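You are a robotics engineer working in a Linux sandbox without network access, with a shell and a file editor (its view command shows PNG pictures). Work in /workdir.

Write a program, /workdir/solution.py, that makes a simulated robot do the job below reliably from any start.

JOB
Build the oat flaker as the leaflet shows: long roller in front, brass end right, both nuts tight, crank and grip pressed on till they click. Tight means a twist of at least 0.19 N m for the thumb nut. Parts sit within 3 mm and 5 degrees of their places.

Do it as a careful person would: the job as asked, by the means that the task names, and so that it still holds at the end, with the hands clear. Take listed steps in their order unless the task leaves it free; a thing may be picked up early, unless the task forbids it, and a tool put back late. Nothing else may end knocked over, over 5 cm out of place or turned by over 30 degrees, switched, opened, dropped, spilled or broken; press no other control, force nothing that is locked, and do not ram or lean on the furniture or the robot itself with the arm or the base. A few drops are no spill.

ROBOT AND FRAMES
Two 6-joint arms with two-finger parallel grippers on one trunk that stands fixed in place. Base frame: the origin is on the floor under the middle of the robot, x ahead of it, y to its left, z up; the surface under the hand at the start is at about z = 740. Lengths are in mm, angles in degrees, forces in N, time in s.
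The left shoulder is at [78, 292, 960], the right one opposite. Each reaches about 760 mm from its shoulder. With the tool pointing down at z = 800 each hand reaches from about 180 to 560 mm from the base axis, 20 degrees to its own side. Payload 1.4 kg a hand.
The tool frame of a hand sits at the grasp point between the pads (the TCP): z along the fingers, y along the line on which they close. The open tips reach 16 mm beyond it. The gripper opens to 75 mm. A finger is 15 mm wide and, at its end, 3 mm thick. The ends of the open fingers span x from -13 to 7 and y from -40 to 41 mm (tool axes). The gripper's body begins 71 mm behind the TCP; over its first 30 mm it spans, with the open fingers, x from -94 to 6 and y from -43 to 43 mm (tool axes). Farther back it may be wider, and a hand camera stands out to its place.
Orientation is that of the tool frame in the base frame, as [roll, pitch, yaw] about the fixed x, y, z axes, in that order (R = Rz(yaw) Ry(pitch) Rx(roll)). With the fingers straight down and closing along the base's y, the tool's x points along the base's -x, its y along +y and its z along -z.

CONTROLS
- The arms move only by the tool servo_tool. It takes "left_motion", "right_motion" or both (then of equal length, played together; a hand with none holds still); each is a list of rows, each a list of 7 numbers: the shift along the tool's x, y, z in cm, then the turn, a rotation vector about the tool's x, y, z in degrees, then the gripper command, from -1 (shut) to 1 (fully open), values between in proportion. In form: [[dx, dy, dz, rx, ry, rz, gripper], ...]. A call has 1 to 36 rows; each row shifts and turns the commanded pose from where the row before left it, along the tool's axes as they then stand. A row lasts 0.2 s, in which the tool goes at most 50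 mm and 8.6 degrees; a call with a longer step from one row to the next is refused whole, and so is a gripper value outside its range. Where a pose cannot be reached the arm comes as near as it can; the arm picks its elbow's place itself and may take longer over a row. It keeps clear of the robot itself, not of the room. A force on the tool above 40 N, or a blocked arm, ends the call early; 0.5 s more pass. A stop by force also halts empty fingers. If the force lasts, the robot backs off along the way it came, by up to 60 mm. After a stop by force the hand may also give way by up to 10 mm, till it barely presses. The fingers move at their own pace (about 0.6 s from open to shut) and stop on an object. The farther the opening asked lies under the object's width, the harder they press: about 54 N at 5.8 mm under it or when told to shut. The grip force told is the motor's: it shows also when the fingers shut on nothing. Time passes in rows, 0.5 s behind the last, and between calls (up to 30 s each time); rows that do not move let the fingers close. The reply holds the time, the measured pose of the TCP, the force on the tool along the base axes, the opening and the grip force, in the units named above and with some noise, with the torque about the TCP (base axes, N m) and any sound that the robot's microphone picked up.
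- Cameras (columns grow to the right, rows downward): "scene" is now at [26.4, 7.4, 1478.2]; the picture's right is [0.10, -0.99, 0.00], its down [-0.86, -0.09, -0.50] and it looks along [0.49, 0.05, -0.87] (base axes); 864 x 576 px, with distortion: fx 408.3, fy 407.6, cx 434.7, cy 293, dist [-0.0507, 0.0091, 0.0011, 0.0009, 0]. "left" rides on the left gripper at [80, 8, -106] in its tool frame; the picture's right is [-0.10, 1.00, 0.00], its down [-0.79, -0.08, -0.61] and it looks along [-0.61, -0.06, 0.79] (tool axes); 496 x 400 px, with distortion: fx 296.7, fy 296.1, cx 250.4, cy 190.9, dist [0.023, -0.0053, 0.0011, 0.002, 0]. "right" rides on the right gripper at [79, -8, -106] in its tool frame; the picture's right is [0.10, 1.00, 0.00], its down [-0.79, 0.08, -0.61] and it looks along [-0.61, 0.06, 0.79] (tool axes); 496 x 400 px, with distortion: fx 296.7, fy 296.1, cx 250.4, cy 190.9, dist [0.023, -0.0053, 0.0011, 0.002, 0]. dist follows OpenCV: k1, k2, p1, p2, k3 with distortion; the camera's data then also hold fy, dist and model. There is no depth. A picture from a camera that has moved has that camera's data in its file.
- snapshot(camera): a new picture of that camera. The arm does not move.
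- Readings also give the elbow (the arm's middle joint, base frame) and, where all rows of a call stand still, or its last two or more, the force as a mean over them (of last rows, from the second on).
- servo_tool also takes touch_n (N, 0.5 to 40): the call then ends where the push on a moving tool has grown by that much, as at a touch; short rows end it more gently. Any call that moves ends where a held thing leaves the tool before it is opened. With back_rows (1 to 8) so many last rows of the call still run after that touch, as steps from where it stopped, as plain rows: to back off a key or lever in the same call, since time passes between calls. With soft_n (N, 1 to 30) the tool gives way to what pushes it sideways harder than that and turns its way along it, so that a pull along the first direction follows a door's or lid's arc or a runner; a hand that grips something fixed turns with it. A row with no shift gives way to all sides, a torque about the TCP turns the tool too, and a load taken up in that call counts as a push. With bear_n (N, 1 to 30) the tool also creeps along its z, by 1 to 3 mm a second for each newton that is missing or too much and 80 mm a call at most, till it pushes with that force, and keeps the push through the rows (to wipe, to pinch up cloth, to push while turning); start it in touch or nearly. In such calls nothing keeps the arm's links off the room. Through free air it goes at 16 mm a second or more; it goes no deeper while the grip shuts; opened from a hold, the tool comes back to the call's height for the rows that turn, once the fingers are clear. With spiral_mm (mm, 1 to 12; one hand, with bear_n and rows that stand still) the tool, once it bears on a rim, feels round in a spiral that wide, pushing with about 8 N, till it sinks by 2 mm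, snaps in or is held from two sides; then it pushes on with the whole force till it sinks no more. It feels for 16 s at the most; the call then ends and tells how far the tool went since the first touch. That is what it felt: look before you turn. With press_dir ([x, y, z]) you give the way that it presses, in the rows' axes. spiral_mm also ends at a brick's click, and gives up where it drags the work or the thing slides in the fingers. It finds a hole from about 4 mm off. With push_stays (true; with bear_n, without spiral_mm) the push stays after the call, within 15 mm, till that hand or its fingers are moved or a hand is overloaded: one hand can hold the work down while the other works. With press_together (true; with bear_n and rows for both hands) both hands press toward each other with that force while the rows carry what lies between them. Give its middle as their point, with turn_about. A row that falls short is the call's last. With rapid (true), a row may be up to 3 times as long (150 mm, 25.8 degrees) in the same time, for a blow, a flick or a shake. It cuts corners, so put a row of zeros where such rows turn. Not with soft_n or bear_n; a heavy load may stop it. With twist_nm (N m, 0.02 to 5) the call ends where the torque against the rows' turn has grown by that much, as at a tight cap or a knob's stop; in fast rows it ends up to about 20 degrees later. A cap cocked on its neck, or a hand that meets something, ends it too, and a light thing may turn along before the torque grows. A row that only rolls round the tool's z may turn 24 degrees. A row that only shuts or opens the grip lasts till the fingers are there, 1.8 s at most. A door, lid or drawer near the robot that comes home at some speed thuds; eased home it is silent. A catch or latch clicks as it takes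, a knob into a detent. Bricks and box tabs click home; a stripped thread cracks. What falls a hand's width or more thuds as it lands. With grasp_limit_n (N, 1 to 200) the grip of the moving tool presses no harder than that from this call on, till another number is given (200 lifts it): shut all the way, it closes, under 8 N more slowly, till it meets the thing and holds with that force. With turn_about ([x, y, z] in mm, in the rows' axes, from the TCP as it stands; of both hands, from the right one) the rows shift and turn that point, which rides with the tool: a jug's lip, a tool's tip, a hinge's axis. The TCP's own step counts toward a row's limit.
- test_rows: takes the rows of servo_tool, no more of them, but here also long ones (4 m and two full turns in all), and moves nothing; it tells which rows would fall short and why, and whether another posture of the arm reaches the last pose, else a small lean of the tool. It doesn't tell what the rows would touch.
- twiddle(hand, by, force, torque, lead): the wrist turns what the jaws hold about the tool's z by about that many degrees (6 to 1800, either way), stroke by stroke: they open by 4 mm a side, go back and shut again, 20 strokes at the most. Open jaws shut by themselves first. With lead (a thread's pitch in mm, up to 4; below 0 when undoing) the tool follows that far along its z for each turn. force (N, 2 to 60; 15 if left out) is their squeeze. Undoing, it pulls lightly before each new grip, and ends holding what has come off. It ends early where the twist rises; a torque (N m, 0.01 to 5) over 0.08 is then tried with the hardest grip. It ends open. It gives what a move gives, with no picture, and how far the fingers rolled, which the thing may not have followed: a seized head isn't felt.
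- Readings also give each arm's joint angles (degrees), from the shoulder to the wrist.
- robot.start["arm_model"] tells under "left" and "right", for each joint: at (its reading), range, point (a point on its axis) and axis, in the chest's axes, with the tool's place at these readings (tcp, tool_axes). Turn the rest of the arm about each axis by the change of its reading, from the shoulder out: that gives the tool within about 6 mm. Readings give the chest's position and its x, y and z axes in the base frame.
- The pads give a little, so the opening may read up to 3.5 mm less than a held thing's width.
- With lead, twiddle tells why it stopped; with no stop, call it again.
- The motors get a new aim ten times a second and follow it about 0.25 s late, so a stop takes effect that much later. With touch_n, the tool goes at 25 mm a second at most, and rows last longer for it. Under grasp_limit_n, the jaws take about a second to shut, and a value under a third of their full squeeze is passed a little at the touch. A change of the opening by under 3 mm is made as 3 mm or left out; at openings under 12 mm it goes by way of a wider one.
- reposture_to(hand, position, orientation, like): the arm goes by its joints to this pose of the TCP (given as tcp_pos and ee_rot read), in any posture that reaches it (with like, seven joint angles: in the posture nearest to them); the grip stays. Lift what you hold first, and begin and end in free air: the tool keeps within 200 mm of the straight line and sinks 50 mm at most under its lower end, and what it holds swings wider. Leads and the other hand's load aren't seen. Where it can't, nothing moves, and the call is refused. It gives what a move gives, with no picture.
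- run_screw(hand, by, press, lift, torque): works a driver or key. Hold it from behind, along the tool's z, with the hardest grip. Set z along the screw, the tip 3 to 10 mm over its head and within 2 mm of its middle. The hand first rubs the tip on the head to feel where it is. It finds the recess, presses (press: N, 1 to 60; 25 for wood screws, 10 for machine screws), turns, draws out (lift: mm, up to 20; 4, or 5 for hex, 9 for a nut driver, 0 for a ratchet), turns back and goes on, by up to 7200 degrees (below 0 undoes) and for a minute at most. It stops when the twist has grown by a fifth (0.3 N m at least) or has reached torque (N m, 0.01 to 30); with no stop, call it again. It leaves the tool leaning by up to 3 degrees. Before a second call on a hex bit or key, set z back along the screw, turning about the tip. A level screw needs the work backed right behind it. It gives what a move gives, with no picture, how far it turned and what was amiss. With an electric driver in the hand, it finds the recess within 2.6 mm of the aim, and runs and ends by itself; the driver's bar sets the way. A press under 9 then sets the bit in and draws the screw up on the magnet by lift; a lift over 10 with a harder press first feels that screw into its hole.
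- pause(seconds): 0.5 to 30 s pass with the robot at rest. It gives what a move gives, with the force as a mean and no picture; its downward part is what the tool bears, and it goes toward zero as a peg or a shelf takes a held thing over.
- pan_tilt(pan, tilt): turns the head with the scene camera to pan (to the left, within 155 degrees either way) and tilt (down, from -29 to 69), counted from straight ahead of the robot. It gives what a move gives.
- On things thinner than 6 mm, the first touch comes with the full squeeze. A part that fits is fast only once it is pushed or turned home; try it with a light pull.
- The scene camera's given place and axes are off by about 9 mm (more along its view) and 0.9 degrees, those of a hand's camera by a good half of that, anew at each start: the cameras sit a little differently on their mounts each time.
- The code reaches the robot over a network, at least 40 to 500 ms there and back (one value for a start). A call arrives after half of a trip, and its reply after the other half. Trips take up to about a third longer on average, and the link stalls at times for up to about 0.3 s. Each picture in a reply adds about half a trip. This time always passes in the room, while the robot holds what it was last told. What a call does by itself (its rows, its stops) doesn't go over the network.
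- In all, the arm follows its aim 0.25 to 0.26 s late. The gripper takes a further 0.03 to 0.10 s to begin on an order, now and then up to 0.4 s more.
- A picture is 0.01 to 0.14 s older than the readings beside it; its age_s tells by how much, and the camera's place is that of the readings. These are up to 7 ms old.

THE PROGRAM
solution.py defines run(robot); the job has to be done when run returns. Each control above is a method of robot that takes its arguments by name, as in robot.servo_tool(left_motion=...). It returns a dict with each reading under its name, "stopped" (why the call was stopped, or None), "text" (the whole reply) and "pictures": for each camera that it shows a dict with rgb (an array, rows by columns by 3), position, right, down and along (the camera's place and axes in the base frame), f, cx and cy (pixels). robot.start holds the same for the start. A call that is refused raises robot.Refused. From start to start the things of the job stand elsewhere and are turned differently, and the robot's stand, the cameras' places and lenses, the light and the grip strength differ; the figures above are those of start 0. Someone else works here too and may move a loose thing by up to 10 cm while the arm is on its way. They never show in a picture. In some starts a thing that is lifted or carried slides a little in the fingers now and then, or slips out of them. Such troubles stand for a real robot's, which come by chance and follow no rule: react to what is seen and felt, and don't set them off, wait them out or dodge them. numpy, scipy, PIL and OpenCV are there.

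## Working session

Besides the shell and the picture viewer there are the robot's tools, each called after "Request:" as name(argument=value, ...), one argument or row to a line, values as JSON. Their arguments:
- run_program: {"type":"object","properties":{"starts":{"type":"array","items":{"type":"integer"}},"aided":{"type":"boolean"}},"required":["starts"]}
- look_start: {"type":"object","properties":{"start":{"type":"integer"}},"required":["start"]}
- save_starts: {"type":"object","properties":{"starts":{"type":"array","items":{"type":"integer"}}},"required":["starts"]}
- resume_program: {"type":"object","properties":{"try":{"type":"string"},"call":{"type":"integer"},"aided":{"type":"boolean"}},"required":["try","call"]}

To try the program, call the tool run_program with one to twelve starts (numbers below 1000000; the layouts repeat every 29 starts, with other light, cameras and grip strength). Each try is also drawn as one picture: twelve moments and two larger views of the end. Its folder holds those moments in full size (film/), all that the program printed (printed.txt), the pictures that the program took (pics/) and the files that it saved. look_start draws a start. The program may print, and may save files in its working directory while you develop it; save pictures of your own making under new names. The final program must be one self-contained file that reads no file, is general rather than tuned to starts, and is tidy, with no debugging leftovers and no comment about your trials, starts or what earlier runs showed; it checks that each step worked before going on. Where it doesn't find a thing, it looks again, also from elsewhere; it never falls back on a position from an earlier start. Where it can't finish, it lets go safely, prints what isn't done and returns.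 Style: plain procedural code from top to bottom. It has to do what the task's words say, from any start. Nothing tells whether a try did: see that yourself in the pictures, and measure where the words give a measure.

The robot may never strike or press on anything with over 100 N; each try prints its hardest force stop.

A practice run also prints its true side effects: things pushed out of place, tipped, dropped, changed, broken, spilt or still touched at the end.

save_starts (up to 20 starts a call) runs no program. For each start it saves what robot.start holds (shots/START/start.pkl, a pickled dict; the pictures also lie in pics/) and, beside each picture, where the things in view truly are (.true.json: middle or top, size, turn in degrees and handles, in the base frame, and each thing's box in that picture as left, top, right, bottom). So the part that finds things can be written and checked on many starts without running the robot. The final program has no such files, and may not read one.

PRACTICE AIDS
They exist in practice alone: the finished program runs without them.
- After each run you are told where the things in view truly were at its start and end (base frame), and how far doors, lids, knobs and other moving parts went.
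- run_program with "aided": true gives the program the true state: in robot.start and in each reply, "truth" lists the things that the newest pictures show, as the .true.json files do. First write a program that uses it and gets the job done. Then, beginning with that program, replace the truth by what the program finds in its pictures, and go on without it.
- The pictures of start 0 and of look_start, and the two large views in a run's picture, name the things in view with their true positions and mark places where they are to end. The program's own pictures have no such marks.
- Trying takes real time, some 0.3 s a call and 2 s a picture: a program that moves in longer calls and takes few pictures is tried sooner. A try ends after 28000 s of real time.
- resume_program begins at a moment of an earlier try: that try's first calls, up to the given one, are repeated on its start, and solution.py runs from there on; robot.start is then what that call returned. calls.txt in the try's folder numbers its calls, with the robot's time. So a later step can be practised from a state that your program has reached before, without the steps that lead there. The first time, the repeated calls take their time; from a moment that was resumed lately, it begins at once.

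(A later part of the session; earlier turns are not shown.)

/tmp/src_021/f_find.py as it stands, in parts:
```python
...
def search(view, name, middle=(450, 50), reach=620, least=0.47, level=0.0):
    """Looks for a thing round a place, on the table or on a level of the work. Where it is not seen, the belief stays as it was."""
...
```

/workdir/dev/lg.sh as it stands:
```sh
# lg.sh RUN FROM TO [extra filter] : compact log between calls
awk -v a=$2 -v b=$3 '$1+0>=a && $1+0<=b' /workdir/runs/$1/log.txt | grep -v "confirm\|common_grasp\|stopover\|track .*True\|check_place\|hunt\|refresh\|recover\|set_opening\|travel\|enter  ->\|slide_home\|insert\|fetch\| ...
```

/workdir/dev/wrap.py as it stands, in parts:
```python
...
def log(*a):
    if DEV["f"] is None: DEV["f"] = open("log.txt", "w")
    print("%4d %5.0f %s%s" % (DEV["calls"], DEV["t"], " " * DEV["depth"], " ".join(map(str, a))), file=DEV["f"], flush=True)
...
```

```bash
cd /workdir && cat dev/after_21.py; cat dev/base.py
```

```text
KEYS={14: [297.2, 153.7, 991.3], 15: [227.1, 497.5, 1018.4], 16: [278.4, 444.9, 961.2], 17: [245.5, 477.1, 1022.8], 18: [234.5, 498.5, 1024.3], 19: [300.2, 149.4, 993.9], 21: [347.4, 241.9, 961.1], 24: [290.1, 164.2, 1014.5], 25: [333.8, 208.6, 961.7], 26: [303.4, 136.6, 961.7], 27: [311.2, 245.0, 961.8], 28: [316.7, 287.3, 961.8]}

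VARIANTS=[(3.5,1.8),(1.5,2.5),(1.5,4),(1.5,6),(0.5,2.5),(0.5,4),(3,5)]
_begin2=begin
def begin(robot):
    _begin2(robot)
    s=min(KEYS,key=lambda s:np.linalg.norm(np.subtract(KEYS[s],robot.start["left_tcp_pos"])))
    k=list(KEYS).index(s); DEV.update(k=k,rng=np.random.default_rng(s),tried=set(),nuts=0); STIR["clutch"]=(10,6,15)[k%3]; log("START",s,STIR)
def trials(robot,fit,gate,n):
    local,rng=fit["local"],DEV["rng"]
    for t in range(n):
        lead(robot,fit,np.r_[np.arange(height_of(fit)+3,gate+5,3),gate+5,gate+5])
        if t%2==0: line_up(robot,fit,gate+4)
        e=rng.normal(size=3)*(.7,.7,.5); p=local[:3,3]
        fit["local"]=shift(*p)@shift(e[0],e[1])@turn(2,e[2])@shift(*-p)@local
        try:
            goal=gate-4; lead(robot,fit,np.r_[np.arange(height_of(fit)-1,goal,-1),goal,goal,goal])
            v=VARIANTS[rng.integers(len(VARIANTS))]; hs=[height_of(fit)-gate]
            while hs[-1]>-2 and len(hs)<4:
                lead(robot,fit,[height_of(fit)-1]*20,*v); hs.append(height_of(fit)-gate)
        finally: fit["local"]=local
        log("TRIAL",things[fit["name"]]["kind"],"%s/%s"%v,",".join("%.1f"%h for h in hs),",".join("%.1f"%x for x in e))
    lead(robot,fit,np.r_[np.arange(height_of(fit)+3,gate+5,3),gate+5,gate+5])
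_slide_in=slide_in
def slide_in(robot,fit):
    _slide_in(robot,fit); kind=things[fit["name"]]["kind"]
    if kind in("cheek","bearing") and fit["name"] not in DEV["tried"] and DEV["k"]%4!=3:
        DEV["tried"].add(fit["name"]); trials(robot,fit,fit["gates"][-1],8 if kind=="cheek" else 4); _slide_in(robot,fit)
def after_tight(robot,hand):
    DEV["nuts"]+=1; T=where(hand)
    if DEV["nuts"]==2 and DEV["k"]%4==1:
        for tq in range(500,1700,100):
            U=where(hand); r=play_joints(robot,{hand:[bearing_on(hand,U,U[:3,3],0*Z,-tq*Z)]*4})
            log("RAMP",tq,"%.2f"%twist_felt(hand),tw(inv(T)@where(hand)),arms[hand]["width"])
            if "crack" in r["text"] or gap(T,where(hand))[1]>60 or slack(hand,where(hand))<3: break
        relax(robot,hand)
import pickle,sys,time,glob,json,os
for f in sorted(glob.glob('/workdir/src/[a-y]_*.py')): exec(compile(open(f).read(),f,'exec'))
from scipy.spatial.transform import Rotation
np.set_printoptions(precision=2,suppress=True,linewidth=200)
def pose(r,h):
    T=shift(*r[h+'_tcp_pos']); T[:3,:3]=Rotation.from_euler('xyz',r[h+'_ee_rot'],degrees=True).as_matrix(); return T
src=open('/workdir/dev/off.py').read(); exec(src[src.index('def draw'):src.index('def setup')])
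def load(run,tag='end'):
    s=pickle.load(open('/workdir/runs/%s/state_%s.pkl'%(run,tag),'rb')); arms.clear(); things.clear(); arms.update(s['arms']); things.update(s['things']); belief.update(s['belief'])
def tw(T):
    d=untwist(T); return np.r_[d[:3],np.degrees(d[3:])]
```

```bash
cd /workdir && cat > dev/seq.py <<'E'
# seq.py RUNGLOB kind maxheight : compact insertion histories
import sys,glob,re
for f in sorted(glob.glob('/workdir/runs/%s/log.txt'%sys.argv[1])):
    out=None
    for l in open(f):
        if 'STEP' in l:
            step=l.split('STEP')[1].split(); 
        m=re.search(r'(\d+) +\d+ +(lead|inspect) <%s.*?>(.*)->.*off \[(.*?)\] rot \[(.*?)\] F \[(.*?)\]'%sys.argv[2],l)
        if m:
            o=list(map(float,m[4].split())); r=list(map(float,m[5].split()))
            if max(map(abs,o))<float(sys.argv[3]):
                if out is None: out='%s s%s c%s:'%(f.split('/')[-2][9:],step[0],m[1])
                a=m[3].split()
                tag=('S' if len(a)>1 else 'L') if m[2]=='lead' else 'see'
                out+=' %s(%.1f %.1f %.1f|%.1f %.1f %.1f)'%(tag,*o,*r) if len(sys.argv)>4 else ' %s%.1f'%(tag,o[2])
        if ('MISHAP' in l or 'DONE' in l) and out: print(out,'OK' if 'DONE' in l else 'XX '+l.split('MISHAP')[1][-22:].strip()); out=None
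E
python3 dev/seq.py '021*' keeper 40 | cut -c1-330
```

```text
14 s9 c549: see34.8 L29.3 L28.1 S20.6 L19.7 S12.4 L10.6 L10.1 S3.3 L0.9 OK
14 s10 c580: see35.5 see36.5 see36.4 see35.9 L29.1 L28.2 S19.1 L10.8 L10.1 S1.8 L1.0 see0.6 OK
15 s9 c752: see35.8 L29.6 L28.5 S22.3 L10.5 L9.2 S7.4 S6.8 see7.3 L13.5 L9.3 L7.3 S7.0 S6.9 see7.1 L11.8 L10.3 S7.0 L7.1 S6.9 S6.6 see7.2 L12.6 L9.8 L6.6 S6.6 S6.3 see7.2 L12.4 L9.6 L6.6 S6.6 S6.2 see7.0 L12.9 L9.8 L6.7 S6.6 S6.4 see7.0 L12.5 L10.1 L6.7 S6.8 S6.2 see7.0 L12.7 L9.6 L6.9 S6.6 S6.2 see6.9 L12.3 L10.2 L6.6 S6.6 S6.5
15 s9 c852: see34.1 L28.1 L10.1 L1.3 L0.9 see1.3 OK
15 s10 c894: see37.5 L30.3 S25.3 L20.4 S12.7 L10.1 L2.0 S0.6 see0.5 OK
18 s9 c708: see34.7 see36.9 see36.5 see35.9 L31.4 S31.9 S29.8 see29.9 L36.7 see35.9 L29.1 L28.2 S21.1 L10.4 L10.0 S4.3 L1.3 L0.9 see0.6 OK
19 s9 c855: see36.0 see36.5 L30.1 S20.6 L10.1 L0.4 XX not sit in its place
19 s9 c885: see36.9 L28.8 L10.5 L9.8 S1.8 L0.4 see0.7 OK
19 s10 c912: see38.0 see36.1 see34.9 L29.5 L29.4 S22.5 L14.9 S12.6 L12.6 S11.6 S12.2 see13.5 L20.1 L16.3 S12.4 L13.3 S12.6 S12.4 see13.1 L18.7 L15.1 S12.7 L13.2 S11.4 S10.6 see11.2 L19.6 L16.9 S12.5 L13.1 S12.6 S12.1 see13.0 L19.1 L14.8 S14.8 S12.5 L12.7 S12.4 S12.4 see13.6 L21.9 L17.0 S11.9 L13.0 S12.1 S12.6 see14.3 L22.9 L17.3
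19 s10 c1023: see36.3 L30.1 S27.6 L15.3 L13.5 S12.6 S10.3 L7.2 S4.7 L5.1 S3.9 S3.4 see5.3 L11.7 L11.7 S7.9 L5.1 S4.2 S3.8 see4.6 L11.6 L11.8 S8.1 L5.0 S4.2 S3.8 see4.6 L11.0 L11.5 S11.8 S9.5 L6.7 S5.3 S4.0 see4.9 L11.3 L11.5 S9.5 S5.4 L5.6 S4.5 S3.4 see4.3 L11.4 L11.1 S12.4 S12.4 see12.5 L17.8 L12.4 S10.9 S9.8 see10.3 L19.2 L14.
19 s10 c1127: see37.1 see35.2 see36.2 L29.9 L30.1 S29.6 S28.8 see30.5 L35.4 see38.3 L30.1 S25.9 L14.1 S11.4 L11.0 S9.7 S1.1 XX not sit in its place
19 s10 c1170: see33.5 see38.4 see36.0 see36.1 L29.0 L28.5 S19.0 L10.2 L1.0 OK
24 s9 c484: see36.2 L29.0 L10.8 L10.2 S3.2 L1.2 L0.7 see0.7 OK
24 s10 c513: see36.3 see36.2 L31.1 S22.1 L12.8 S12.2 S12.0 see12.4 L16.1 L12.0 S12.0 S11.6 see12.3 L15.3 L12.3 S11.8 S11.9 see12.4 L14.8 L11.8 S11.6 S11.7 see12.4 L16.3 L12.1 S12.0 S11.7 see12.4 L17.1 L12.7 S12.1 S11.9 see12.3 L16.5 L12.6 S12.0 S11.7 see12.3 L15.4 L12.5 S11.7 S12.0 see12.4 L15.9 L12.5 S11.7 S12.0 see12.6 L15.4 L
24 s10 c602: see35.5 L30.9 S23.3 L12.3 S11.9 S11.9 see12.5 L17.1 L12.2 S11.8 S11.7 see12.4 L18.3 L12.0 S11.6 S11.5 see12.3 L15.5 L12.7 S12.0 S11.7 see12.3 L17.0 L11.9 S11.8 S11.6 see12.4 L16.0 L12.2 S12.0 S11.6 see12.3 L16.4 L11.9 S11.8 S11.5 see12.2 L15.1 L12.3 S11.9 S11.8 see12.3 L15.3 L11.8 S12.2 S11.5 see12.3 L16.4 L12.0 S11
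24 s10 c689: see33.6 L30.8 S26.0 L13.4 L13.1 S12.6 S11.6 see11.5 L20.9 L14.9 S12.8 S12.1 see12.3 L19.9 L14.7 S13.8 S12.4 see12.4 L19.2 L14.7 S13.5 S12.6 see13.4 L21.0 L15.7 S12.3 L12.6 S13.2 S11.8 see12.5 L19.9 L16.0 S11.5 L11.7 S11.5 S11.4 see11.6 L20.9 L15.6 S11.5 L12.4 S12.5 S12.5 see12.9 L21.2 L13.1 S14.0 S12.5 see13.1 L21.4
24 s10 c785: see34.8 L30.9 S26.3 L12.8 L12.8 S11.5 S9.6 see9.9 L15.3 L13.7 S11.5 L11.8 S11.8 S10.1 see10.8 L18.0 L13.2 S11.1 S10.3 see10.2 L16.0 L15.0 S12.4 L12.2 S10.9 S10.8 see11.1 L18.0 L13.6 S11.8 S10.9 see11.3 L18.6 L11.8 S10.9 S9.4 see9.7 L17.5 L12.9 S11.3 S10.5 see10.6 L17.0 L13.7 S12.3 S12.1 see12.4 L20.4 L14.9 S12.0 L12
24 s10 c879: see34.2 see35.5 L29.8 L29.9 S26.6 L14.4 L13.9 S13.1 S11.8 see12.3 L17.8 L14.6 S13.6 S12.9 see12.9 L19.1 L14.5 S11.7 L11.9 S11.1 S8.5 L4.9 S-0.8 XX not sit in its place
25 s9 c671: see35.0 L30.3 S26.0 L19.8 S12.1 L10.3 L2.7 S0.4 OK
25 s10 c699: see34.9 L30.4 S27.9 L14.6 L13.6 S13.5 S13.9 see13.6 L20.2 L14.8 S12.7 S12.3 see12.6 L19.6 L15.6 S12.2 L11.9 S9.4 L5.4 S1.7 L1.5 S-0.1 see0.5 XX not sit in its place
25 s10 c746: see34.2 L30.6 S23.8 L12.2 S12.3 S11.6 see12.6 L16.8 L12.7 S12.1 S12.0 see12.6 L16.2 L12.8 S11.7 S11.8 see12.3 L16.5 L12.2 S12.3 S11.8 see12.4 L16.3 L12.4 S12.3 S12.3 see12.6 L16.6 L12.8 S12.1 S11.7 see14.1 L17.6 L11.9 S11.8 S11.7 see12.7 L15.0 L12.2 S11.9 S12.4 see12.9 L16.6 L12.1 S11.7 S11.9 see13.7 L16.6 L12.9 S12
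25 s10 c833: see34.5 see36.4 L29.6 L29.1 S19.2 L11.4 S10.3 S10.5 see11.2 L13.2 L11.1 L11.0 S10.8 S11.2 see11.5 L14.5 L11.3 L11.3 S11.2 S11.0 see12.0 L14.1 L11.7 S12.0 S11.7 see12.4 L14.5 L12.0 S12.3 S11.7 see12.4 L15.0 L12.1 S12.0 S11.9 see12.6 L15.6 L12.6 S12.4 S12.1 see12.6 L16.1 L12.2 S12.2 S11.7 see12.8 L13.5 L12.4 S12.0 S12
25 s10 c926: see39.1 see34.8 L31.8 S30.2 S25.1 L12.5 L10.3 L10.0 S1.6 L1.7 S0.5 see1.0 OK
26 s9 c621: see36.7 see34.1 see35.3 see36.9 L29.3 L28.9 S20.2 L10.1 L0.7 OK
26 s10 c670: see36.7 L26.7 L10.7 L9.7 S-0.1 OK
27 s9 c569: see34.7 L29.3 L29.0 S24.8 L10.0 L1.2 L1.0 see0.5 OK
27 s10 c597: see35.0 L27.8 L10.2 L7.0 S6.8 S6.2 see6.9 L12.8 L9.7 L6.9 S6.9 S6.2 see6.8 L12.5 L11.7 S7.9 L7.1 S6.9 S6.3 see6.7 L12.2 L11.0 S6.9 L6.5 S6.3 S5.9 see6.6 L10.8 L10.3 S7.2 L6.7 S6.0 S5.5 see6.7 L13.2 L10.1 L6.6 S6.1 S5.8 see6.6 L13.5 L10.3 L6.6 S6.6 S6.0 see6.7 L12.0 L9.8 L6.9 S6.1 S5.6 see6.6 L11.1 L9.7 S6.6 L6.5 S6.
27 s10 c696: see34.8 L30.5 S28.6 S16.9 L10.2 L1.8 L1.0 see0.7 OK
28 s9 c402: see35.8 see37.2 L30.4 S28.7 S19.2 L10.7 L10.6 S7.7 L2.6 S2.2 S1.9 see3.0 L11.3 L10.8 S8.4 L2.5 S2.1 S1.4 see3.0 L10.1 L2.8 S1.9 S1.7 see3.1 L8.6 L2.6 S1.9 S1.6 see2.9 L8.7 L2.7 S2.2 S1.7 see2.9 L9.0 L2.8 S2.2 S2.2 see3.3 L11.9 L10.3 L2.6 S2.3 S1.8 see3.0 L11.2 L10.8 S6.2 L2.7 S2.4 S2.0 see3.0 L8.8 L2.6 S2.0 S1.6 see2
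28 s9 c499: see36.9 L30.2 S29.9 S30.6 see31.4 see37.8 L28.8 L11.6 L10.2 S2.7 L0.2 OK
```

```bash
cd /workdir && W=170 bash dev/lg.sh 021_start24 497 560 | head -90
```

```text
 497 1260 ==== STEP 10 keeper
 497 1260 take keeper 1 [left g473 open34 cost0.6 way[-22. 2. 39.]] [0. 0. 25.]
 497 1260 reach_for keeper 1 [left g473 open34 cost0.6 way[-22. 2. 39.]] [0. 22. 33.]
 498 1265 is_in_place left keeper 1
 499 1265 is_in_place True 
 501 1272 is_in_place left keeper 1
 502 1272 is_in_place True 
 510 1291 inspect True off [0.1 -0.2 60.9] rot [0.9 -0.2 -0.6] F [1. -0. 1.] 
 511 1295 slide_in 
 511 1295 line_up 36
 513 1298 inspect True off [1. -1.1 36.3] rot [0.3 0. -0.2] F [-0. 0. -0.] 
 515 1302 inspect True off [-0. -0.3 36.2] rot [-0.1 -0.1 -0.2] F [-0. 0. -1.] 
 515 1302 line_up off [-0. -0.3 36.2] rot [-0.1 -0.1 -0.2] F [-0. 0. -1.] 
 515 1302 slide_on 
 516 1306 lead 35..28 off [2.1 1.2 31.1] rot [0.4 -0.3 0. ] F [-0. -1. 2.] 
 517 1310 lead 30*20 1.5 4.0 off [-12.1 -6.4 22.1] rot [-1.5 2.6 0.5] F [-1. 1. -2.] 
 518 1313 lead 20..9 off [-11.5 -1.6 12.8] rot [-0. 2. 0.5] F [-3. 4. 2.] 
 519 1318 lead 12*20 1.5 4.0 off [-11.2 1. 12.2] rot [0.4 2. 0.8] F [2. -2. 2.] 
 520 1323 lead 11*20 1.5 4.0 off [-11.5 -0.5 12. ] rot [0.2 2. 0.7] F [-1. 1. 3.] 
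 522 1325 inspect True off [-13.1 0.2 12.4] rot [0.4 2.2 1.1] F [1. 0. 1.] 
 522 1325 slide_on False off [-13.1 0.2 12.4] rot [0.4 2.2 1.1] F [1. 0. 1.] 
 523 1327 lead 14..20 off [-11.7 -2.1 16.1] rot [-0.5 2.2 0.6] F [-1. 2. -1.] 
 523 1327 slide_on 
 524 1330 lead 15..9 off [-11.4 -1.6 12. ] rot [-0.1 2. 0.5] F [0. -0. 4.] 
 525 1335 lead 11*20 1.5 4.0 off [-11.3 -0.7 12. ] rot [0.1 2. 0.4] F [3. -3. 4.] 
 526 1340 lead 11*20 1.5 4.0 off [-11.1 1.7 11.6] rot [0.4 1.9 0.7] F [1. -0. 4.] 
 528 1341 inspect True off [-12.9 2.6 12.3] rot [0.7 2. 1. ] F [-0. -2. 0.] 
 528 1341 slide_on False off [-12.9 2.6 12.3] rot [0.7 2. 1. ] F [-0. -2. 0.] 
 529 1344 lead 14..20 off [-11.8 -0.4 15.3] rot [-0.2 2.1 0.8] F [-4. 7. -2.] 
 529 1344 slide_on 
 530 1346 lead 14..9 off [-11.6 -1.5 12.3] rot [0. 2. 0.6] F [-1. 2. 1.] 
 531 1351 lead 11*20 1.5 4.0 off [-11.3 -1.9 11.8] rot [-0.2 1.8 0.8] F [-3. 5. -0.] 
 532 1356 lead 11*20 1.5 4.0 off [-11.7 -0.8 11.9] rot [0.2 2. 0.7] F [1. -1. 3.] 
 534 1357 inspect True off [-13.1 -0.5 12.4] rot [0.4 2. 0.8] F [1. -0. -0.] 
 534 1357 slide_on False off [-13.1 -0.5 12.4] rot [0.4 2. 0.8] F [1. -0. -0.] 
 535 1360 lead 14..20 off [-11.3 -2.2 14.8] rot [-0.4 1.9 0.6] F [-1. 2. -1.] 
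 535 1360 slide_on 
 536 1362 lead 14..9 off [-11.2 -1.4 11.8] rot [0.1 1.8 0.6] F [-1. 2. 1.] 
 537 1367 lead 11*20 1.5 4.0 off [-10.8 0.4 11.6] rot [0.2 1.6 1. ] F [-3. 4. -1.] 
 538 1372 lead 11*20 1.5 4.0 off [-11.1 -0.6 11.7] rot [0.1 1.7 0.7] F [0. -0. 3.] 
 540 1373 inspect True off [-12.8 0.4 12.4] rot [0.4 1.8 1. ] F [2. -2. 0.] 
 540 1373 slide_on False off [-12.8 0.4 12.4] rot [0.4 1.8 1. ] F [2. -2. 0.] 
 541 1376 lead 14..20 off [-12. -2.5 16.3] rot [-0.5 2.3 0.6] F [-1. 2. -1.] 
 541 1376 slide_on 
 542 1378 lead 15..9 off [-11.8 -0.6 12.1] rot [0.1 2. 0.6] F [-0. 2. 2.] 
 543 1383 lead 11*20 1.5 4.0 off [-11.8 -0.5 12. ] rot [-0.1 2.1 0.5] F [2. -2. 3.] 
 544 1388 lead 11*20 1.5 4.0 off [-11.4 -1.9 11.7] rot [-0.2 1.8 0.6] F [-4. 4. 1.] 
 546 1390 inspect True off [-12.9 -1.3 12.4] rot [0.3 1.9 0.9] F [0. -0. -1.] 
 546 1390 slide_on False off [-12.9 -1.3 12.4] rot [0.3 1.9 0.9] F [0. -0. -1.] 
 547 1392 lead 14..20 off [-12.1 -2.7 17.1] rot [-0.4 2.2 0.6] F [-1. 1. -1.] 
 547 1392 slide_on 
 548 1395 lead 16..9 off [-12. -2. 12.7] rot [-0.1 2.2 0.6] F [-0. 2. 1.] 
 549 1400 lead 12*20 1.5 4.0 off [-11.9 -0.1 12.1] rot [0.2 2. 0.8] F [-1. 1. 1.] 
 550 1405 lead 11*20 1.5 4.0 off [-11.8 -1. 11.9] rot [-0. 2. 0.8] F [2. -0. 2.] 
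 552 1406 inspect True off [-13. -0.9 12.3] rot [0.2 2.2 1. ] F [2. -2. -0.] 
 552 1406 slide_on False off [-13. -0.9 12.3] rot [0.2 2.2 1. ] F [2. -2. -0.] 
 553 1409 lead 14..20 off [-11.9 -1.8 16.5] rot [-0.4 2.1 0.7] F [3. -2. -1.] 
 553 1409 slide_on 
 554 1412 lead 15..9 off [-11.5 -1.3 12.6] rot [0. 1.8 0.6] F [1. -1. 2.] 
 555 1417 lead 12*20 1.5 4.0 off [-11.6 0.3 12. ] rot [0.2 2.2 0.6] F [1. 1. 2.] 
 556 1422 lead 11*20 1.5 4.0 off [-11.8 -0.5 11.7] rot [0. 2.2 0.4] F [-4. 6. 1.] 
 558 1423 inspect True off [-13. -0.7 12.3] rot [0.3 2.2 0.6] F [-2. 2. -1.] 
 558 1423 slide_on False off [-13. -0.7 12.3] rot [0.3 2.2 0.6] F [-2. 2. -1.] 
 559 1426 lead 14..20 off [-12.1 -1.6 15.4] rot [-0.3 2.3 0.8] F [-0. 2. -1.] 
 559 1426 slide_on 
 560 1428 lead 14..9 off [-12.2 -1.8 12.5] rot [-0. 2.2 0.4] F [-1. 2. 2.] 
```

```bash
cd /workdir && grep -l "spiral" runs/*/solution.py | head; grep -h "spiral" runs/*/log.txt | cut -c1-420 | head -20
```

```text
(no output)
```

```bash
cd /workdir && python3 dev/seq.py '021*' keeper 40 full | cut -c1-560
```

```text
14 s9 c549: see(-0.4 -0.4 34.8|0.1 0.2 -0.0) L(0.7 0.3 29.3|0.0 0.1 0.1) L(0.0 -0.0 28.1|-0.3 0.2 0.2) S(-0.4 -0.8 20.6|-0.5 0.6 0.0) L(0.6 1.1 19.7|0.8 -0.4 -0.1) S(-0.6 -0.8 12.4|-0.5 0.4 0.5) L(0.3 0.6 10.6|0.0 0.1 -0.0) L(0.6 0.3 10.1|-0.1 0.2 -0.1) S(-0.2 -0.7 3.3|-0.4 0.3 0.0) L(-0.8 0.8 0.9|-0.2 0.2 0.1) OK
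14 s10 c580: see(-0.8 -1.8 35.5|0.1 0.3 0.1) see(0.8 -1.2 36.5|-0.1 0.0 0.3) see(0.7 -1.1 36.4|-0.2 0.0 -0.3) see(-0.8 -0.5 35.9|-0.2 -0.2 0.3) L(0.1 -0.1 29.1|-0.2 -0.0 -0.2) L(-0.1 0.1 28.2|-0.2 -0.1 0.2) S(-0.3 -1.5 19.1|-0.6 0.3 -0.2) L(-0.2 -0.8 10.8|0.0 -0.0 -0.3) L(-0.1 -0.6 10.1|0.2 -0.1 -0.3) S(-0.1 -2.0 1.8|-0.7 0.3 0.0) L(-0.3 -0.1 1.0|-0.0 -0.2 0.0) see(-0.1 -0.1 0.6|-0.0 -0.2 0.1) OK
15 s9 c752: see(-0.0 -0.7 35.8|-0.2 -0.1 -0.1) L(0.5 -0.1 29.6|0.1 -0.1 -0.0) L(0.3 0.3 28.5|0.0 -0.1 -0.1) S(0.3 -1.0 22.3|-0.5 0.2 -0.2) L(0.5 0.5 10.5|0.0 -0.1 -0.2) L(-0.1 0.1 9.2|0.0 -0.0 0.1) S(1.2 -0.7 7.4|-0.2 -0.1 -0.2) S(-0.0 -0.0 6.8|0.3 0.1 -0.3) see(1.0 0.6 7.3|0.9 -0.1 -0.4) L(0.5 0.4 13.5|0.5 0.0 0.0) L(0.4 0.4 9.3|0.3 0.1 -0.0) L(1.1 1.0 7.3|0.7 -0.1 -0.2) S(1.1 0.6 7.0|0.4 0.0 0.0) S(1.2 0.5 6.9|0.4 -0.2 -0.2) see(1.1 1.3 7.1|0.7 -0.2 -0.3) L(1.3 0.8 11.8|0.4 -0.1 -0.1) L(1.1 0.9 10.3|0.5 -0.1 -0.1) S(1.0 0.2 7.0|0.2 0.0 -0.3) L(1.0 1.8 
15 s9 c852: see(0.5 0.6 34.1|-0.1 -0.1 0.1) L(0.1 -0.3 28.1|-0.2 0.0 0.1) L(0.3 -0.0 10.1|-0.3 0.0 -0.0) L(0.4 0.4 1.3|-0.1 0.0 -0.1) L(0.8 0.4 0.9|-0.1 0.0 -0.1) see(0.5 0.6 1.3|-0.2 -0.0 -0.3) OK
15 s10 c894: see(-0.3 0.5 37.5|0.3 0.0 -0.2) L(0.2 0.6 30.3|0.1 0.1 -0.1) S(-1.0 -0.8 25.3|-0.5 0.1 0.2) L(1.0 0.3 20.4|0.6 -0.5 -0.2) S(-1.3 -1.0 12.7|-0.5 0.0 0.1) L(-0.7 -0.5 10.1|-0.3 0.0 -0.1) L(-0.6 -0.3 2.0|0.0 -0.2 -0.1) S(-0.7 0.6 0.6|-0.1 -0.1 0.1) see(0.2 0.3 0.5|-0.1 -0.1 -0.2) OK
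18 s9 c708: see(0.8 -1.6 34.7|-0.4 -0.0 -0.3) see(-0.6 1.1 36.9|0.5 0.1 0.1) see(0.6 1.8 36.5|0.3 -0.3 0.1) see(-1.0 -0.1 35.9|-0.5 0.2 0.1) L(0.3 1.5 31.4|0.5 -0.3 0.1) S(-1.1 -0.2 31.9|0.0 0.3 -0.1) S(10.8 3.0 29.8|0.5 -2.0 -0.7) see(12.4 3.0 29.9|0.0 -2.6 -0.8) L(2.8 0.3 36.7|0.1 -0.5 -0.2) see(-0.9 0.3 35.9|-0.3 -0.0 -0.2) L(-0.5 -1.1 29.1|-0.1 -0.2 -0.2) L(-0.5 -0.2 28.2|-0.2 -0.1 -0.1) S(-1.1 -1.3 21.1|-0.6 0.3 0.1) L(-0.1 0.0 10.4|0.2 -0.1 0.1) L(-0.3 0.1 10.0|0.1 -0.1 0.0) S(-0.5 -1.1 4.3|-0.5 0.3 0.0) L(-0.8 -0.2 1.3|-0.1 0.0 0.2) L(-0.1 -0.7 0.
19 s9 c855: see(1.6 -0.3 36.0|0.0 -0.1 -0.4) see(-0.3 0.0 36.5|0.2 -0.1 0.1) L(0.0 0.7 30.1|0.5 -0.1 0.2) S(-10.7 -10.3 20.6|-2.2 1.9 0.3) L(-9.7 0.0 10.1|0.2 1.5 1.0) L(-9.7 0.4 0.4|0.1 1.8 1.2) XX not sit in its place
19 s9 c885: see(0.1 0.3 36.9|0.4 -0.1 0.0) L(0.7 -0.3 28.8|0.2 -0.1 -0.2) L(0.3 0.5 10.5|0.1 -0.1 -0.1) L(0.4 -0.0 9.8|0.1 -0.2 -0.1) S(0.6 -0.4 1.8|-0.5 0.2 -0.2) L(1.0 -0.6 0.4|-0.3 0.1 -0.2) see(0.3 -0.2 0.7|0.2 -0.0 -0.1) OK
19 s10 c912: see(2.3 0.9 38.0|0.1 -0.4 -0.0) see(-1.0 -1.3 36.1|-0.1 0.2 0.1) see(-0.2 -0.5 34.9|0.1 0.1 0.1) L(1.1 1.3 29.5|0.4 -0.0 -0.1) L(0.1 1.7 29.4|0.5 -0.1 0.1) S(10.9 -6.2 22.5|-1.4 -1.6 -1.6) L(11.4 2.2 14.9|0.8 -1.7 -0.9) S(11.9 -1.7 12.6|-0.6 -1.6 -1.4) L(11.3 -0.4 12.6|-0.2 -1.6 -1.2) S(11.1 -0.2 11.6|-0.3 -1.8 -1.6) S(11.5 -1.6 12.2|-0.2 -1.6 -1.6) see(12.5 -1.5 13.5|0.4 -1.7 -1.7) L(11.1 -1.9 20.1|-0.3 -1.5 -1.3) L(12.1 1.3 16.3|0.6 -2.2 -1.0) S(11.2 -3.8 12.4|-1.0 -1.7 -1.6) L(11.7 -1.1 13.3|0.1 -2.2 -1.3) S(11.6 -2.5 12.6|-0.7 -1.9 -1.5)
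19 s10 c1023: see(-0.3 0.3 36.3|0.1 0.1 0.1) L(0.8 0.3 30.1|0.1 0.1 -0.0) S(10.3 -3.8 27.6|-0.6 -1.5 -0.8) L(11.2 2.5 15.3|0.9 -2.5 -0.7) L(11.0 3.1 13.5|0.7 -2.0 -0.7) S(10.9 0.3 12.6|0.0 -1.7 -0.5) S(10.9 1.4 10.3|0.3 -2.1 -0.7) L(11.3 2.2 7.2|0.5 -2.1 -0.6) S(10.8 2.7 4.7|0.3 -1.9 -0.6) L(11.0 3.1 5.1|0.6 -2.0 -0.7) S(10.8 3.3 3.9|0.6 -2.0 -0.5) S(10.9 2.9 3.4|0.4 -2.1 -0.7) see(13.2 1.1 5.3|0.4 -2.3 -1.3) L(11.4 0.9 11.7|0.2 -2.1 -0.8) L(11.5 1.0 11.7|0.3 -2.1 -0.7) S(11.9 1.1 7.9|0.0 -2.2 -0.3) L(11.9 1.9 5.1|0.7 -2.4 -0.9) S(11.8 1.8 4.2|0.4 -2.2 -
19 s10 c1127: see(1.0 0.6 37.1|-0.0 0.0 0.2) see(-0.5 -1.7 35.2|-0.0 0.1 -0.1) see(0.6 -0.0 36.2|0.1 -0.1 -0.2) L(-0.1 0.1 29.9|-0.1 -0.1 -0.2) L(-0.1 0.4 30.1|-0.1 -0.2 -0.3) S(-1.5 -1.6 29.6|-0.5 0.5 -0.1) S(0.8 -0.8 28.8|-0.1 -0.1 -0.3) see(0.1 -1.7 30.5|-1.9 -0.1 -0.3) L(-0.0 -0.8 35.4|-0.4 0.3 -0.3) see(0.2 0.1 38.3|-0.2 0.2 -0.2) L(1.6 2.0 30.1|0.7 -0.7 -0.0) S(10.0 1.5 25.9|0.2 -1.7 -0.6) L(10.4 2.6 14.1|1.0 -2.4 -0.6) S(10.3 1.5 11.4|0.3 -2.1 -0.4) L(10.5 2.1 11.0|0.5 -2.2 -0.4) S(10.1 3.1 9.7|0.7 -2.2 -0.5) S(10.2 2.7 1.1|0.3 -2.0 -0.3) XX not s
19 s10 c1170: see(-2.0 -0.7 33.5|-0.5 0.1 0.1) see(-1.1 0.9 38.4|0.7 0.0 0.2) see(2.0 -0.4 36.0|-0.1 0.1 -0.2) see(0.3 -1.8 36.1|0.0 0.3 -0.1) L(0.7 0.6 29.0|0.2 -0.2 -0.1) L(-0.2 0.9 28.5|-0.0 -0.1 0.2) S(-1.3 0.9 19.0|-0.3 0.7 0.1) L(0.2 0.7 10.2|0.2 -0.1 0.2) L(-0.2 0.7 1.0|0.3 -0.1 0.1) OK
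24 s9 c484: see(-0.1 -0.9 36.2|-0.0 0.2 0.0) L(0.6 -0.5 29.0|0.1 -0.2 -0.1) L(-0.4 0.4 10.8|0.2 -0.1 -0.2) L(0.3 0.4 10.2|0.1 -0.1 -0.1) S(-1.3 0.2 3.2|-0.4 0.0 0.3) L(-1.1 0.4 1.2|-0.2 -0.1 0.2) L(-0.1 -0.3 0.7|-0.1 0.0 0.0) see(-0.2 -0.2 0.7|-0.0 -0.1 0.0) OK
24 s10 c513: see(1.0 -1.1 36.3|0.3 0.0 -0.2) see(-0.0 -0.3 36.2|-0.1 -0.1 -0.2) L(2.1 1.2 31.1|0.4 -0.3 0.0) S(-12.1 -6.4 22.1|-1.5 2.6 0.5) L(-11.5 -1.6 12.8|-0.0 2.0 0.5) S(-11.2 1.0 12.2|0.4 2.0 0.8) S(-11.5 -0.5 12.0|0.2 2.0 0.7) see(-13.1 0.2 12.4|0.4 2.2 1.1) L(-11.7 -2.1 16.1|-0.5 2.2 0.6) L(-11.4 -1.6 12.0|-0.1 2.0 0.5) S(-11.3 -0.7 12.0|0.1 2.0 0.4) S(-11.1 1.7 11.6|0.4 1.9 0.7) see(-12.9 2.6 12.3|0.7 2.0 1.0) L(-11.8 -0.4 15.3|-0.2 2.1 0.8) L(-11.6 -1.5 12.3|0.0 2.0 0.6) S(-11.3 -1.9 11.8|-0.2 1.8 0.8) S(-11.7 -0.8 11.9|0.2 2.0 0.7) see(-13.1 -
24 s10 c602: see(0.7 0.2 35.5|0.3 -0.2 -0.2) L(0.5 1.1 30.9|0.1 -0.2 0.2) S(-12.0 -7.8 23.3|-2.1 2.6 0.0) L(-11.3 -1.1 12.3|-0.3 1.9 0.5) S(-11.4 -1.8 11.9|-0.5 2.0 0.5) S(-11.2 -1.5 11.9|-0.4 1.8 0.5) see(-13.0 -0.6 12.5|0.3 2.1 0.7) L(-11.9 -1.8 17.1|-0.7 2.5 0.5) L(-11.6 -1.2 12.2|-0.3 2.1 0.6) S(-11.9 -1.3 11.8|-0.2 2.3 0.5) S(-11.5 0.1 11.7|-0.1 2.1 0.6) see(-13.1 0.3 12.4|0.3 2.3 0.7) L(-12.2 -1.5 18.3|-0.7 2.3 0.9) L(-11.8 -0.5 12.0|0.2 2.1 0.7) S(-11.7 -0.8 11.6|-0.1 2.1 0.7) S(-11.8 -0.2 11.5|-0.1 2.3 0.7) see(-13.1 -0.7 12.3|0.3 2.4 0.7) L(-12.
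24 s10 c689: see(0.0 -1.0 33.6|0.3 0.2 0.1) L(0.7 0.6 30.8|0.3 -0.4 0.1) S(10.1 -4.1 26.0|-1.1 -2.1 -0.9) L(11.0 0.7 13.4|0.3 -2.4 -0.6) L(10.9 1.1 13.1|0.3 -2.4 -0.6) S(10.7 -0.2 12.6|-0.2 -2.1 -0.5) S(10.7 0.0 11.6|0.0 -2.0 -0.7) see(11.4 -0.6 11.5|0.5 -2.1 -0.9) L(10.2 0.0 20.9|-0.1 -1.8 -0.8) L(10.7 1.2 14.9|0.6 -2.3 -0.7) S(10.2 -1.6 12.8|-0.4 -1.9 -0.7) S(10.5 0.7 12.1|0.2 -2.0 -0.4) see(11.2 -0.0 12.3|1.1 -2.0 -0.7) L(10.4 1.0 19.9|0.5 -1.9 -0.5) L(10.8 1.2 14.7|0.7 -2.3 -0.4) S(10.6 0.3 13.8|0.2 -2.0 -0.6) S(10.5 -0.1 12.4|0.1 -2.0 -0.6) see(11.7
24 s10 c785: see(0.2 -0.1 34.8|0.4 0.1 0.4) L(0.5 0.5 30.9|0.0 -0.1 0.1) S(9.4 -4.7 26.3|-1.2 -1.5 -0.6) L(9.9 1.9 12.8|0.6 -1.9 -0.4) L(10.0 2.4 12.8|0.7 -1.9 -0.4) S(9.6 -0.1 11.5|-0.1 -1.7 -0.7) S(9.5 0.7 9.6|0.1 -1.5 -0.7) see(10.9 0.7 9.9|0.7 -1.6 -0.8) L(10.1 0.4 15.3|0.0 -1.8 -0.6) L(10.5 1.2 13.7|0.3 -2.1 -0.5) S(10.4 -0.6 11.5|-0.2 -2.0 -0.7) L(10.3 0.3 11.8|-0.1 -1.9 -0.6) S(10.5 0.7 11.8|0.2 -2.0 -0.6) S(10.3 1.7 10.1|-0.1 -2.0 -0.7) see(11.1 1.1 10.8|0.3 -2.0 -1.0) L(10.3 1.1 18.0|-0.0 -2.0 -0.5) L(10.4 2.2 13.2|0.3 -2.3 -0.5) S(10.0 0.2 11.1
24 s10 c879: see(-0.4 -1.2 34.2|-0.0 0.1 -0.1) see(-0.2 0.6 35.5|-0.0 -0.1 -0.4) L(0.6 0.6 29.8|0.3 -0.1 0.1) L(0.5 0.7 29.9|0.3 -0.1 0.1) S(9.9 1.7 26.6|0.1 -1.5 -0.4) L(10.4 3.2 14.4|0.8 -2.0 -0.4) L(10.2 2.7 13.9|0.7 -2.0 -0.3) S(10.6 1.8 13.1|0.4 -2.0 -0.3) S(9.9 -0.1 11.8|-0.0 -1.9 -0.6) see(11.2 -1.1 12.3|0.2 -1.9 -0.4) L(10.3 0.1 17.8|0.0 -1.6 -0.6) L(10.6 2.0 14.6|0.4 -2.0 -0.6) S(10.3 0.1 13.6|0.1 -1.5 -0.8) S(10.4 0.0 12.9|0.2 -1.4 -0.8) see(11.0 -0.6 12.9|0.7 -1.5 -0.7) L(10.1 -0.1 19.1|0.2 -1.6 -0.7) L(10.2 1.0 14.5|0.5 -1.9 -0.5) S(9.9 -0.5 
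25 s9 c671: see(0.6 0.5 35.0|0.4 -0.1 -0.1) L(0.7 1.0 30.3|0.4 -0.1 0.2) S(-0.3 0.4 26.0|-0.1 -0.1 0.2) L(0.8 2.2 19.8|0.8 -0.1 0.0) S(-0.0 0.1 12.1|-0.6 0.3 0.3) L(-0.4 1.2 10.3|0.1 -0.1 0.2) L(0.8 1.1 2.7|0.2 -0.1 -0.0) S(-0.3 0.7 0.4|0.1 0.0 0.1) OK
25 s10 c699: see(0.9 -0.4 34.9|-0.0 -0.1 -0.1) L(-0.3 1.6 30.4|0.1 -0.1 0.1) S(10.9 -3.2 27.9|-0.7 -2.0 -0.9) L(11.5 2.3 14.6|0.6 -2.3 -0.7) L(11.4 2.2 13.6|0.6 -2.4 -0.6) S(11.5 1.8 13.5|0.4 -2.3 -0.5) S(11.3 3.6 13.9|0.4 -2.6 -0.5) see(13.2 3.4 13.6|0.9 -2.9 -0.5) L(11.3 1.6 20.2|0.4 -2.1 -0.6) L(11.7 2.0 14.8|0.6 -2.4 -0.6) S(11.6 -2.2 12.7|-0.4 -2.2 -0.9) S(11.3 2.0 12.3|0.5 -2.2 -0.5) see(12.7 1.7 12.6|1.0 -2.5 -0.6) L(11.4 1.3 19.6|0.4 -2.0 -0.7) L(11.9 2.8 15.6|0.8 -2.5 -0.6) S(11.2 -3.4 12.2|-0.5 -2.1 -1.0) L(11.9 -1.4 11.9|-0.3 -2.5 -0.7) S(11.5
25 s10 c746: see(-0.1 -1.1 34.2|0.1 0.0 0.4) L(-0.4 0.1 30.6|0.1 -0.1 -0.2) S(-11.2 -4.2 23.8|-1.1 2.2 0.4) L(-11.1 -0.5 12.2|-0.0 1.8 0.3) S(-11.3 -1.1 12.3|-0.2 2.2 0.1) S(-11.0 -1.6 11.6|-0.2 1.9 0.3) see(-13.2 -1.4 12.6|-0.1 2.1 0.9) L(-12.5 -2.4 16.8|-0.7 2.4 0.6) L(-12.3 -2.4 12.7|-0.2 2.3 0.3) S(-12.4 -0.9 12.1|-0.1 2.1 0.9) S(-12.5 -1.1 12.0|-0.2 2.4 0.9) see(-13.5 -1.0 12.6|0.1 2.6 1.1) L(-12.5 -2.0 16.2|-0.6 2.3 0.7) L(-12.6 -1.5 12.8|-0.5 2.4 0.3) S(-12.4 -0.7 11.7|-0.5 2.5 0.7) S(-12.4 -1.2 11.8|-0.3 2.3 0.9) see(-13.6 -0.8 12.3|-0.0 2.5 1.2)
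25 s10 c833: see(-0.7 -1.1 34.5|0.2 -0.2 -0.4) see(0.5 0.1 36.4|0.2 0.1 -0.3) L(0.0 -0.4 29.6|0.2 -0.1 -0.0) L(-0.3 0.5 29.1|0.2 0.0 0.1) S(-12.1 -6.3 19.2|-1.5 2.5 0.4) L(-12.4 -2.9 11.4|-0.3 2.4 0.5) S(-12.2 1.2 10.3|0.2 2.2 1.2) S(-12.4 1.3 10.5|0.2 2.0 0.7) see(-14.2 2.2 11.2|0.5 2.3 1.2) L(-13.1 -0.2 13.2|-0.1 2.4 0.7) L(-12.8 0.5 11.1|0.1 2.3 0.7) L(-12.8 0.9 11.0|0.4 2.1 0.7) S(-12.8 0.2 10.8|0.1 2.2 1.0) S(-12.6 1.4 11.2|0.3 1.9 0.9) see(-14.3 1.9 11.5|0.6 2.3 1.3) L(-13.7 0.4 14.5|-0.2 2.6 0.9) L(-13.4 0.7 11.3|0.2 2.4 0.8) L(-13.4 0.7 11.3|0.2 
25 s10 c926: see(-2.7 -4.0 39.1|-1.4 1.2 -0.1) see(-0.2 -0.7 34.8|0.1 0.5 -0.2) L(-0.8 0.3 31.8|0.2 -0.1 -0.1) S(-2.1 -1.7 30.2|-0.0 0.5 -0.3) S(-2.0 -1.8 25.1|-0.7 0.4 0.1) L(-1.2 -0.8 12.5|-0.1 0.1 -0.0) L(-1.4 -1.5 10.3|0.1 0.4 0.0) L(-2.3 -0.5 10.0|-0.1 0.5 0.1) S(-2.6 -1.7 1.6|-0.4 0.5 0.2) L(-1.4 -0.9 1.7|-0.1 0.3 0.1) S(-1.6 -1.6 0.5|-0.6 -0.1 0.1) see(-0.9 -2.1 1.0|-1.4 -0.4 -0.3) OK
26 s9 c621: see(1.3 0.8 36.7|1.2 -0.1 0.2) see(1.3 -1.0 34.1|-0.3 0.2 -0.4) see(0.9 -0.0 35.3|-1.2 -0.0 0.0) see(-0.6 1.3 36.9|1.1 0.0 0.2) L(-0.7 0.8 29.3|0.2 0.0 0.1) L(0.2 0.1 28.9|0.1 0.0 -0.1) S(-0.2 -0.4 20.2|-0.4 -0.0 0.1) L(0.5 1.7 10.1|0.4 -0.3 -0.1) L(0.2 1.0 0.7|0.4 -0.3 -0.1) OK
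26 s10 c670: see(-0.3 0.1 36.7|-0.0 0.1 -0.3) L(0.0 0.0 26.7|-0.0 0.1 0.1) L(1.0 1.1 10.7|0.0 -0.1 0.3) L(0.3 1.1 9.7|0.0 -0.0 0.3) S(0.3 -0.8 -0.1|-0.4 0.2 0.0) OK
27 s9 c569: see(0.8 0.1 34.7|-0.1 -0.1 -0.3) L(0.4 1.1 29.3|-0.1 0.0 -0.0) L(0.0 0.9 29.0|-0.1 0.0 -0.1) S(-0.6 0.3 24.8|-0.3 0.1 0.1) L(0.8 0.7 10.0|0.2 -0.0 -0.1) L(0.4 0.3 1.2|-0.1 -0.1 -0.1) L(0.8 0.8 1.0|0.0 -0.0 0.0) see(0.3 0.7 0.5|-0.0 -0.1 0.1) OK
27 s10 c597: see(0.6 0.1 35.0|0.0 -0.2 -0.1) L(0.6 0.6 27.8|0.0 -0.3 -0.1) L(0.8 0.4 10.2|0.1 -0.2 -0.2) L(0.6 1.5 7.0|0.5 -0.4 -0.3) S(-0.2 1.0 6.8|0.1 -0.1 0.0) S(-0.1 0.8 6.2|0.1 -0.2 0.1) see(-0.1 1.4 6.9|0.4 -0.4 0.2) L(0.1 1.0 12.8|0.3 -0.3 -0.0) L(0.2 0.7 9.7|0.2 -0.2 0.1) L(0.6 1.7 6.9|0.6 -0.4 -0.1) S(0.2 1.7 6.9|0.1 -0.3 0.1) S(0.8 0.4 6.2|-0.0 -0.3 -0.1) see(-0.3 1.3 6.8|0.2 -0.6 -0.1) L(-0.4 1.2 12.5|0.1 0.1 0.2) L(-0.0 1.2 11.7|0.3 0.1 -0.1) S(-1.1 0.6 7.9|0.0 0.0 0.1) L(-0.7 2.0 7.1|0.3 0.1 0.1) S(-1.1 0.7 6.9|-0.1 0.0 -0.1) S(0.1 0.2 6.3|-
27 s10 c696: see(0.5 0.8 34.8|0.1 -0.1 -0.1) L(0.1 0.5 30.5|0.1 -0.1 -0.2) S(-0.3 -0.5 28.6|-0.1 -0.0 -0.3) S(-1.2 -0.2 16.9|-0.6 0.3 -0.0) L(-0.5 0.7 10.2|0.2 0.0 -0.1) L(0.0 0.8 1.8|0.2 0.0 -0.0) L(-1.1 0.9 1.0|0.2 0.1 -0.1) see(-1.4 0.4 0.7|0.0 0.0 -0.4) OK
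28 s9 c402: see(2.0 -0.7 35.8|0.1 0.0 -0.0) see(-0.3 -0.4 37.2|0.1 -0.1 0.2) L(-0.8 0.2 30.4|-0.1 0.0 0.1) S(-0.2 0.6 28.7|0.2 0.0 -0.2) S(-0.4 -0.1 19.2|-0.6 0.1 0.3) L(0.0 0.8 10.7|0.2 -0.1 -0.1) L(-0.4 1.3 10.6|0.2 -0.1 0.0) S(-0.2 0.6 7.7|-0.2 -0.0 0.0) L(0.7 1.7 2.6|0.3 -0.1 -0.0) S(-0.5 1.0 2.2|-0.0 -0.0 0.0) S(0.4 0.3 1.9|-0.0 -0.0 -0.1) see(0.4 1.0 3.0|0.4 -0.0 -0.2) L(-0.0 1.7 11.3|0.2 0.0 -0.0) L(0.0 1.4 10.8|0.2 -0.1 -0.1) S(-0.4 1.0 8.4|0.3 -0.0 0.1) L(-0.1 1.8 2.5|0.5 -0.1 -0.0) S(0.2 0.7 2.1|0.1 -0.1 -0.1) S(-0.2 1.0 1.4|0.1 -0.0 0.1) see(0
28 s9 c499: see(-0.5 1.0 36.9|0.4 -0.1 0.3) L(-0.3 -0.3 30.2|0.1 0.0 0.1) S(2.9 2.4 29.9|0.7 -0.7 -0.0) S(-0.2 -2.0 30.6|-0.4 0.0 -0.2) see(-1.1 -2.8 31.4|-1.0 0.0 -0.1) see(0.5 0.8 37.8|0.2 0.0 -0.1) L(-0.5 0.2 28.8|0.0 -0.0 0.4) L(-0.0 0.2 11.6|0.1 -0.0 0.2) L(-0.3 0.1 10.2|0.2 -0.0 0.3) S(-1.1 -0.0 2.7|-0.4 0.5 0.3) L(-1.2 0.4 0.2|0.1 0.1 0.2) OK
```

```bash
cd /workdir && export OMP_NUM_THREADS=1 OPENBLAS_NUM_THREADS=1; W=190 bash dev/lg.sh 021_start15 738 762 | head -24;  W=190 bash dev/lg.sh 021_start27 584 606 | head -20; W=190 bash dev/lg.sh 021_start28 388 414 | head -24
```

```text
 738 1904 ==== STEP 9 keeper
 738 1904 take keeper 2 [left g111 open34 cost0.5 way[-22. -5. 39.]] [0. 0. 25.]
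 738 1904 reach_for keeper 2 [left g111 open34 cost0.5 way[-22. -5. 39.]] [0. -5. 24.]
 739 1909 is_in_place left keeper 2
 740 1909 is_in_place True 
 742 1916 is_in_place left keeper 2
 743 1916 is_in_place True 
 749 1930 inspect True off [-1.5 1.1 60.5] rot [0.9 -0.1 0.1] F [-0. 0. 0.] 
 750 1934 slide_in 
 750 1934 line_up 36
 752 1937 inspect True off [-0. -0.7 35.8] rot [-0.2 -0.1 -0.1] F [-1. 1. -1.] 
 752 1937 line_up off [-0. -0.7 35.8] rot [-0.2 -0.1 -0.1] F [-1. 1. -1.] 
 752 1937 slide_on 
 753 1940 lead 35..28 off [0.5 -0.1 29.6] rot [0.1 -0.1 -0. ] F [0. -2. -0.] 
 754 1942 lead 29..28 off [0.3 0.3 28.5] rot [0. -0.1 -0.1] F [4. -2. 0.] 
 755 1947 lead 28*20 3 3 off [0.3 -1. 22.3] rot [-0.5 0.2 -0.2] F [1. -1. 0.] 
 756 1949 lead 21..9 off [0.5 0.5 10.5] rot [0. -0.1 -0.2] F [2. -2. 0.] 
 757 1951 lead 10..9 off [-0.1 0.1 9.2] rot [0. -0. 0.1] F [-2. 1. -0.] 
 758 1956 lead 8*20 3 3 off [1.2 -0.7 7.4] rot [-0.2 -0.1 -0.2] F [-2. 0. 1.] 
 759 1960 lead 6*20 5 3 off [-0. -0. 6.8] rot [0.3 0.1 -0.3] F [-3. 3. 3.] 
 761 1962 inspect True off [1. 0.6 7.3] rot [0.9 -0.1 -0.4] F [0. -1. -1.] 
 761 1962 slide_on False off [1. 0.6 7.3] rot [0.9 -0.1 -0.4] F [0. -1. -1.] 
 762 1964 lead 9..15 off [0.5 0.4 13.5] rot [0.5 0. 0. ] F [-1. 1. -1.] 
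 762 1964 slide_on 
 584 1627 is_in_place True 
 586 1635 is_in_place left keeper 2
 587 1635 is_in_place True 
 594 1652 inspect True off [1.1 0.2 59.6] rot [0.7 -0.1 -0.4] F [0. 0. 1.] 
 595 1657 slide_in 
 595 1657 line_up 36
 597 1660 inspect True off [0.6 0.1 35. ] rot [0. -0.2 -0.1] F [-1. 2. -1.] 
 597 1660 line_up off [0.6 0.1 35. ] rot [0. -0.2 -0.1] F [-1. 2. -1.] 
 597 1660 slide_on 
 598 1664 lead 34..28 off [0.6 0.6 27.8] rot [0. -0.3 -0.1] F [1. 0. -0.] 
 599 1667 lead 26..9 off [0.8 0.4 10.2] rot [0.1 -0.2 -0.2] F [-4. 4. -1.] 
 600 1670 lead 9..0 off [0.6 1.5 7. ] rot [0.5 -0.4 -0.3] F [-2. 1. 3.] 
 601 1675 lead 6*20 3 3 off [-0.2 1. 6.8] rot [0.1 -0.1 0. ] F [-2. 1. 1.] 
 602 1680 lead 6*20 5 3 off [-0.1 0.8 6.2] rot [0.1 -0.2 0.1] F [-1. 1. 5.] 
 604 1682 inspect True off [-0.1 1.4 6.9] rot [0.4 -0.4 0.2] F [2. -2. -0.] 
 604 1682 slide_on False off [-0.1 1.4 6.9] rot [0.4 -0.4 0.2] F [2. -2. -0.] 
 605 1685 lead 9..15 off [0.1 1. 12.8] rot [0.3 -0.3 -0. ] F [-1. 1. -2.] 
 605 1685 slide_on 
 606 1687 lead 12..9 off [0.2 0.7 9.7] rot [0.2 -0.2 0.1] F [-1. 0. -0.] 
 388 969 is_in_place left keeper 1
 389 969 is_in_place True 
 391 976 is_in_place left keeper 1
 392 976 is_in_place True 
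 399 994 inspect True off [-2.4 -2.4 59.3] rot [0.6 0.3 -0. ] F [-0. 1. 0.] 
 400 998 slide_in 
 400 998 line_up 36
 402 1001 inspect True off [2. -0.7 35.8] rot [0.1 0. -0. ] F [0. -0. 1.] 
 404 1005 inspect True off [-0.3 -0.4 37.2] rot [0.1 -0.1 0.2] F [0. 1. 2.] 
 404 1005 line_up off [-0.3 -0.4 37.2] rot [0.1 -0.1 0.2] F [0. 1. 2.] 
 404 1005 slide_on 
 405 1009 lead 36..28 off [-0.8 0.2 30.4] rot [-0.1 0. 0.1] F [0. -0. 0.] 
 406 1014 lead 29*20 1.5 4.0 off [-0.2 0.6 28.7] rot [0.2 0. -0.2] F [5. -3. 1.] 
 407 1019 lead 28*20 5 3 off [-0.4 -0.1 19.2] rot [-0.6 0.1 0.3] F [0. -0. -2.] 
 408 1021 lead 18..9 off [0. 0.8 10.7] rot [0.2 -0.1 -0.1] F [-4. 3. -0.] 
 409 1023 lead 10..9 off [-0.4 1.3 10.6] rot [0.2 -0.1 0. ] F [-0. -0. 1.] 
 410 1028 lead 10*20 1.5 4.0 off [-0.2 0.6 7.7] rot [-0.2 -0. 0. ] F [-1. 1. -2.] 
 411 1031 lead 7..0 off [0.7 1.7 2.6] rot [0.3 -0.1 -0. ] F [2. -2. 0.] 
 412 1036 lead 2*20 3 3 off [-0.5 1. 2.2] rot [-0. -0. 0.] F [-1. 0. 1.] 
 413 1040 lead 1*20 5 3 off [0.4 0.3 1.9] rot [-0. -0. -0.1] F [1. -0. 3.] 
```

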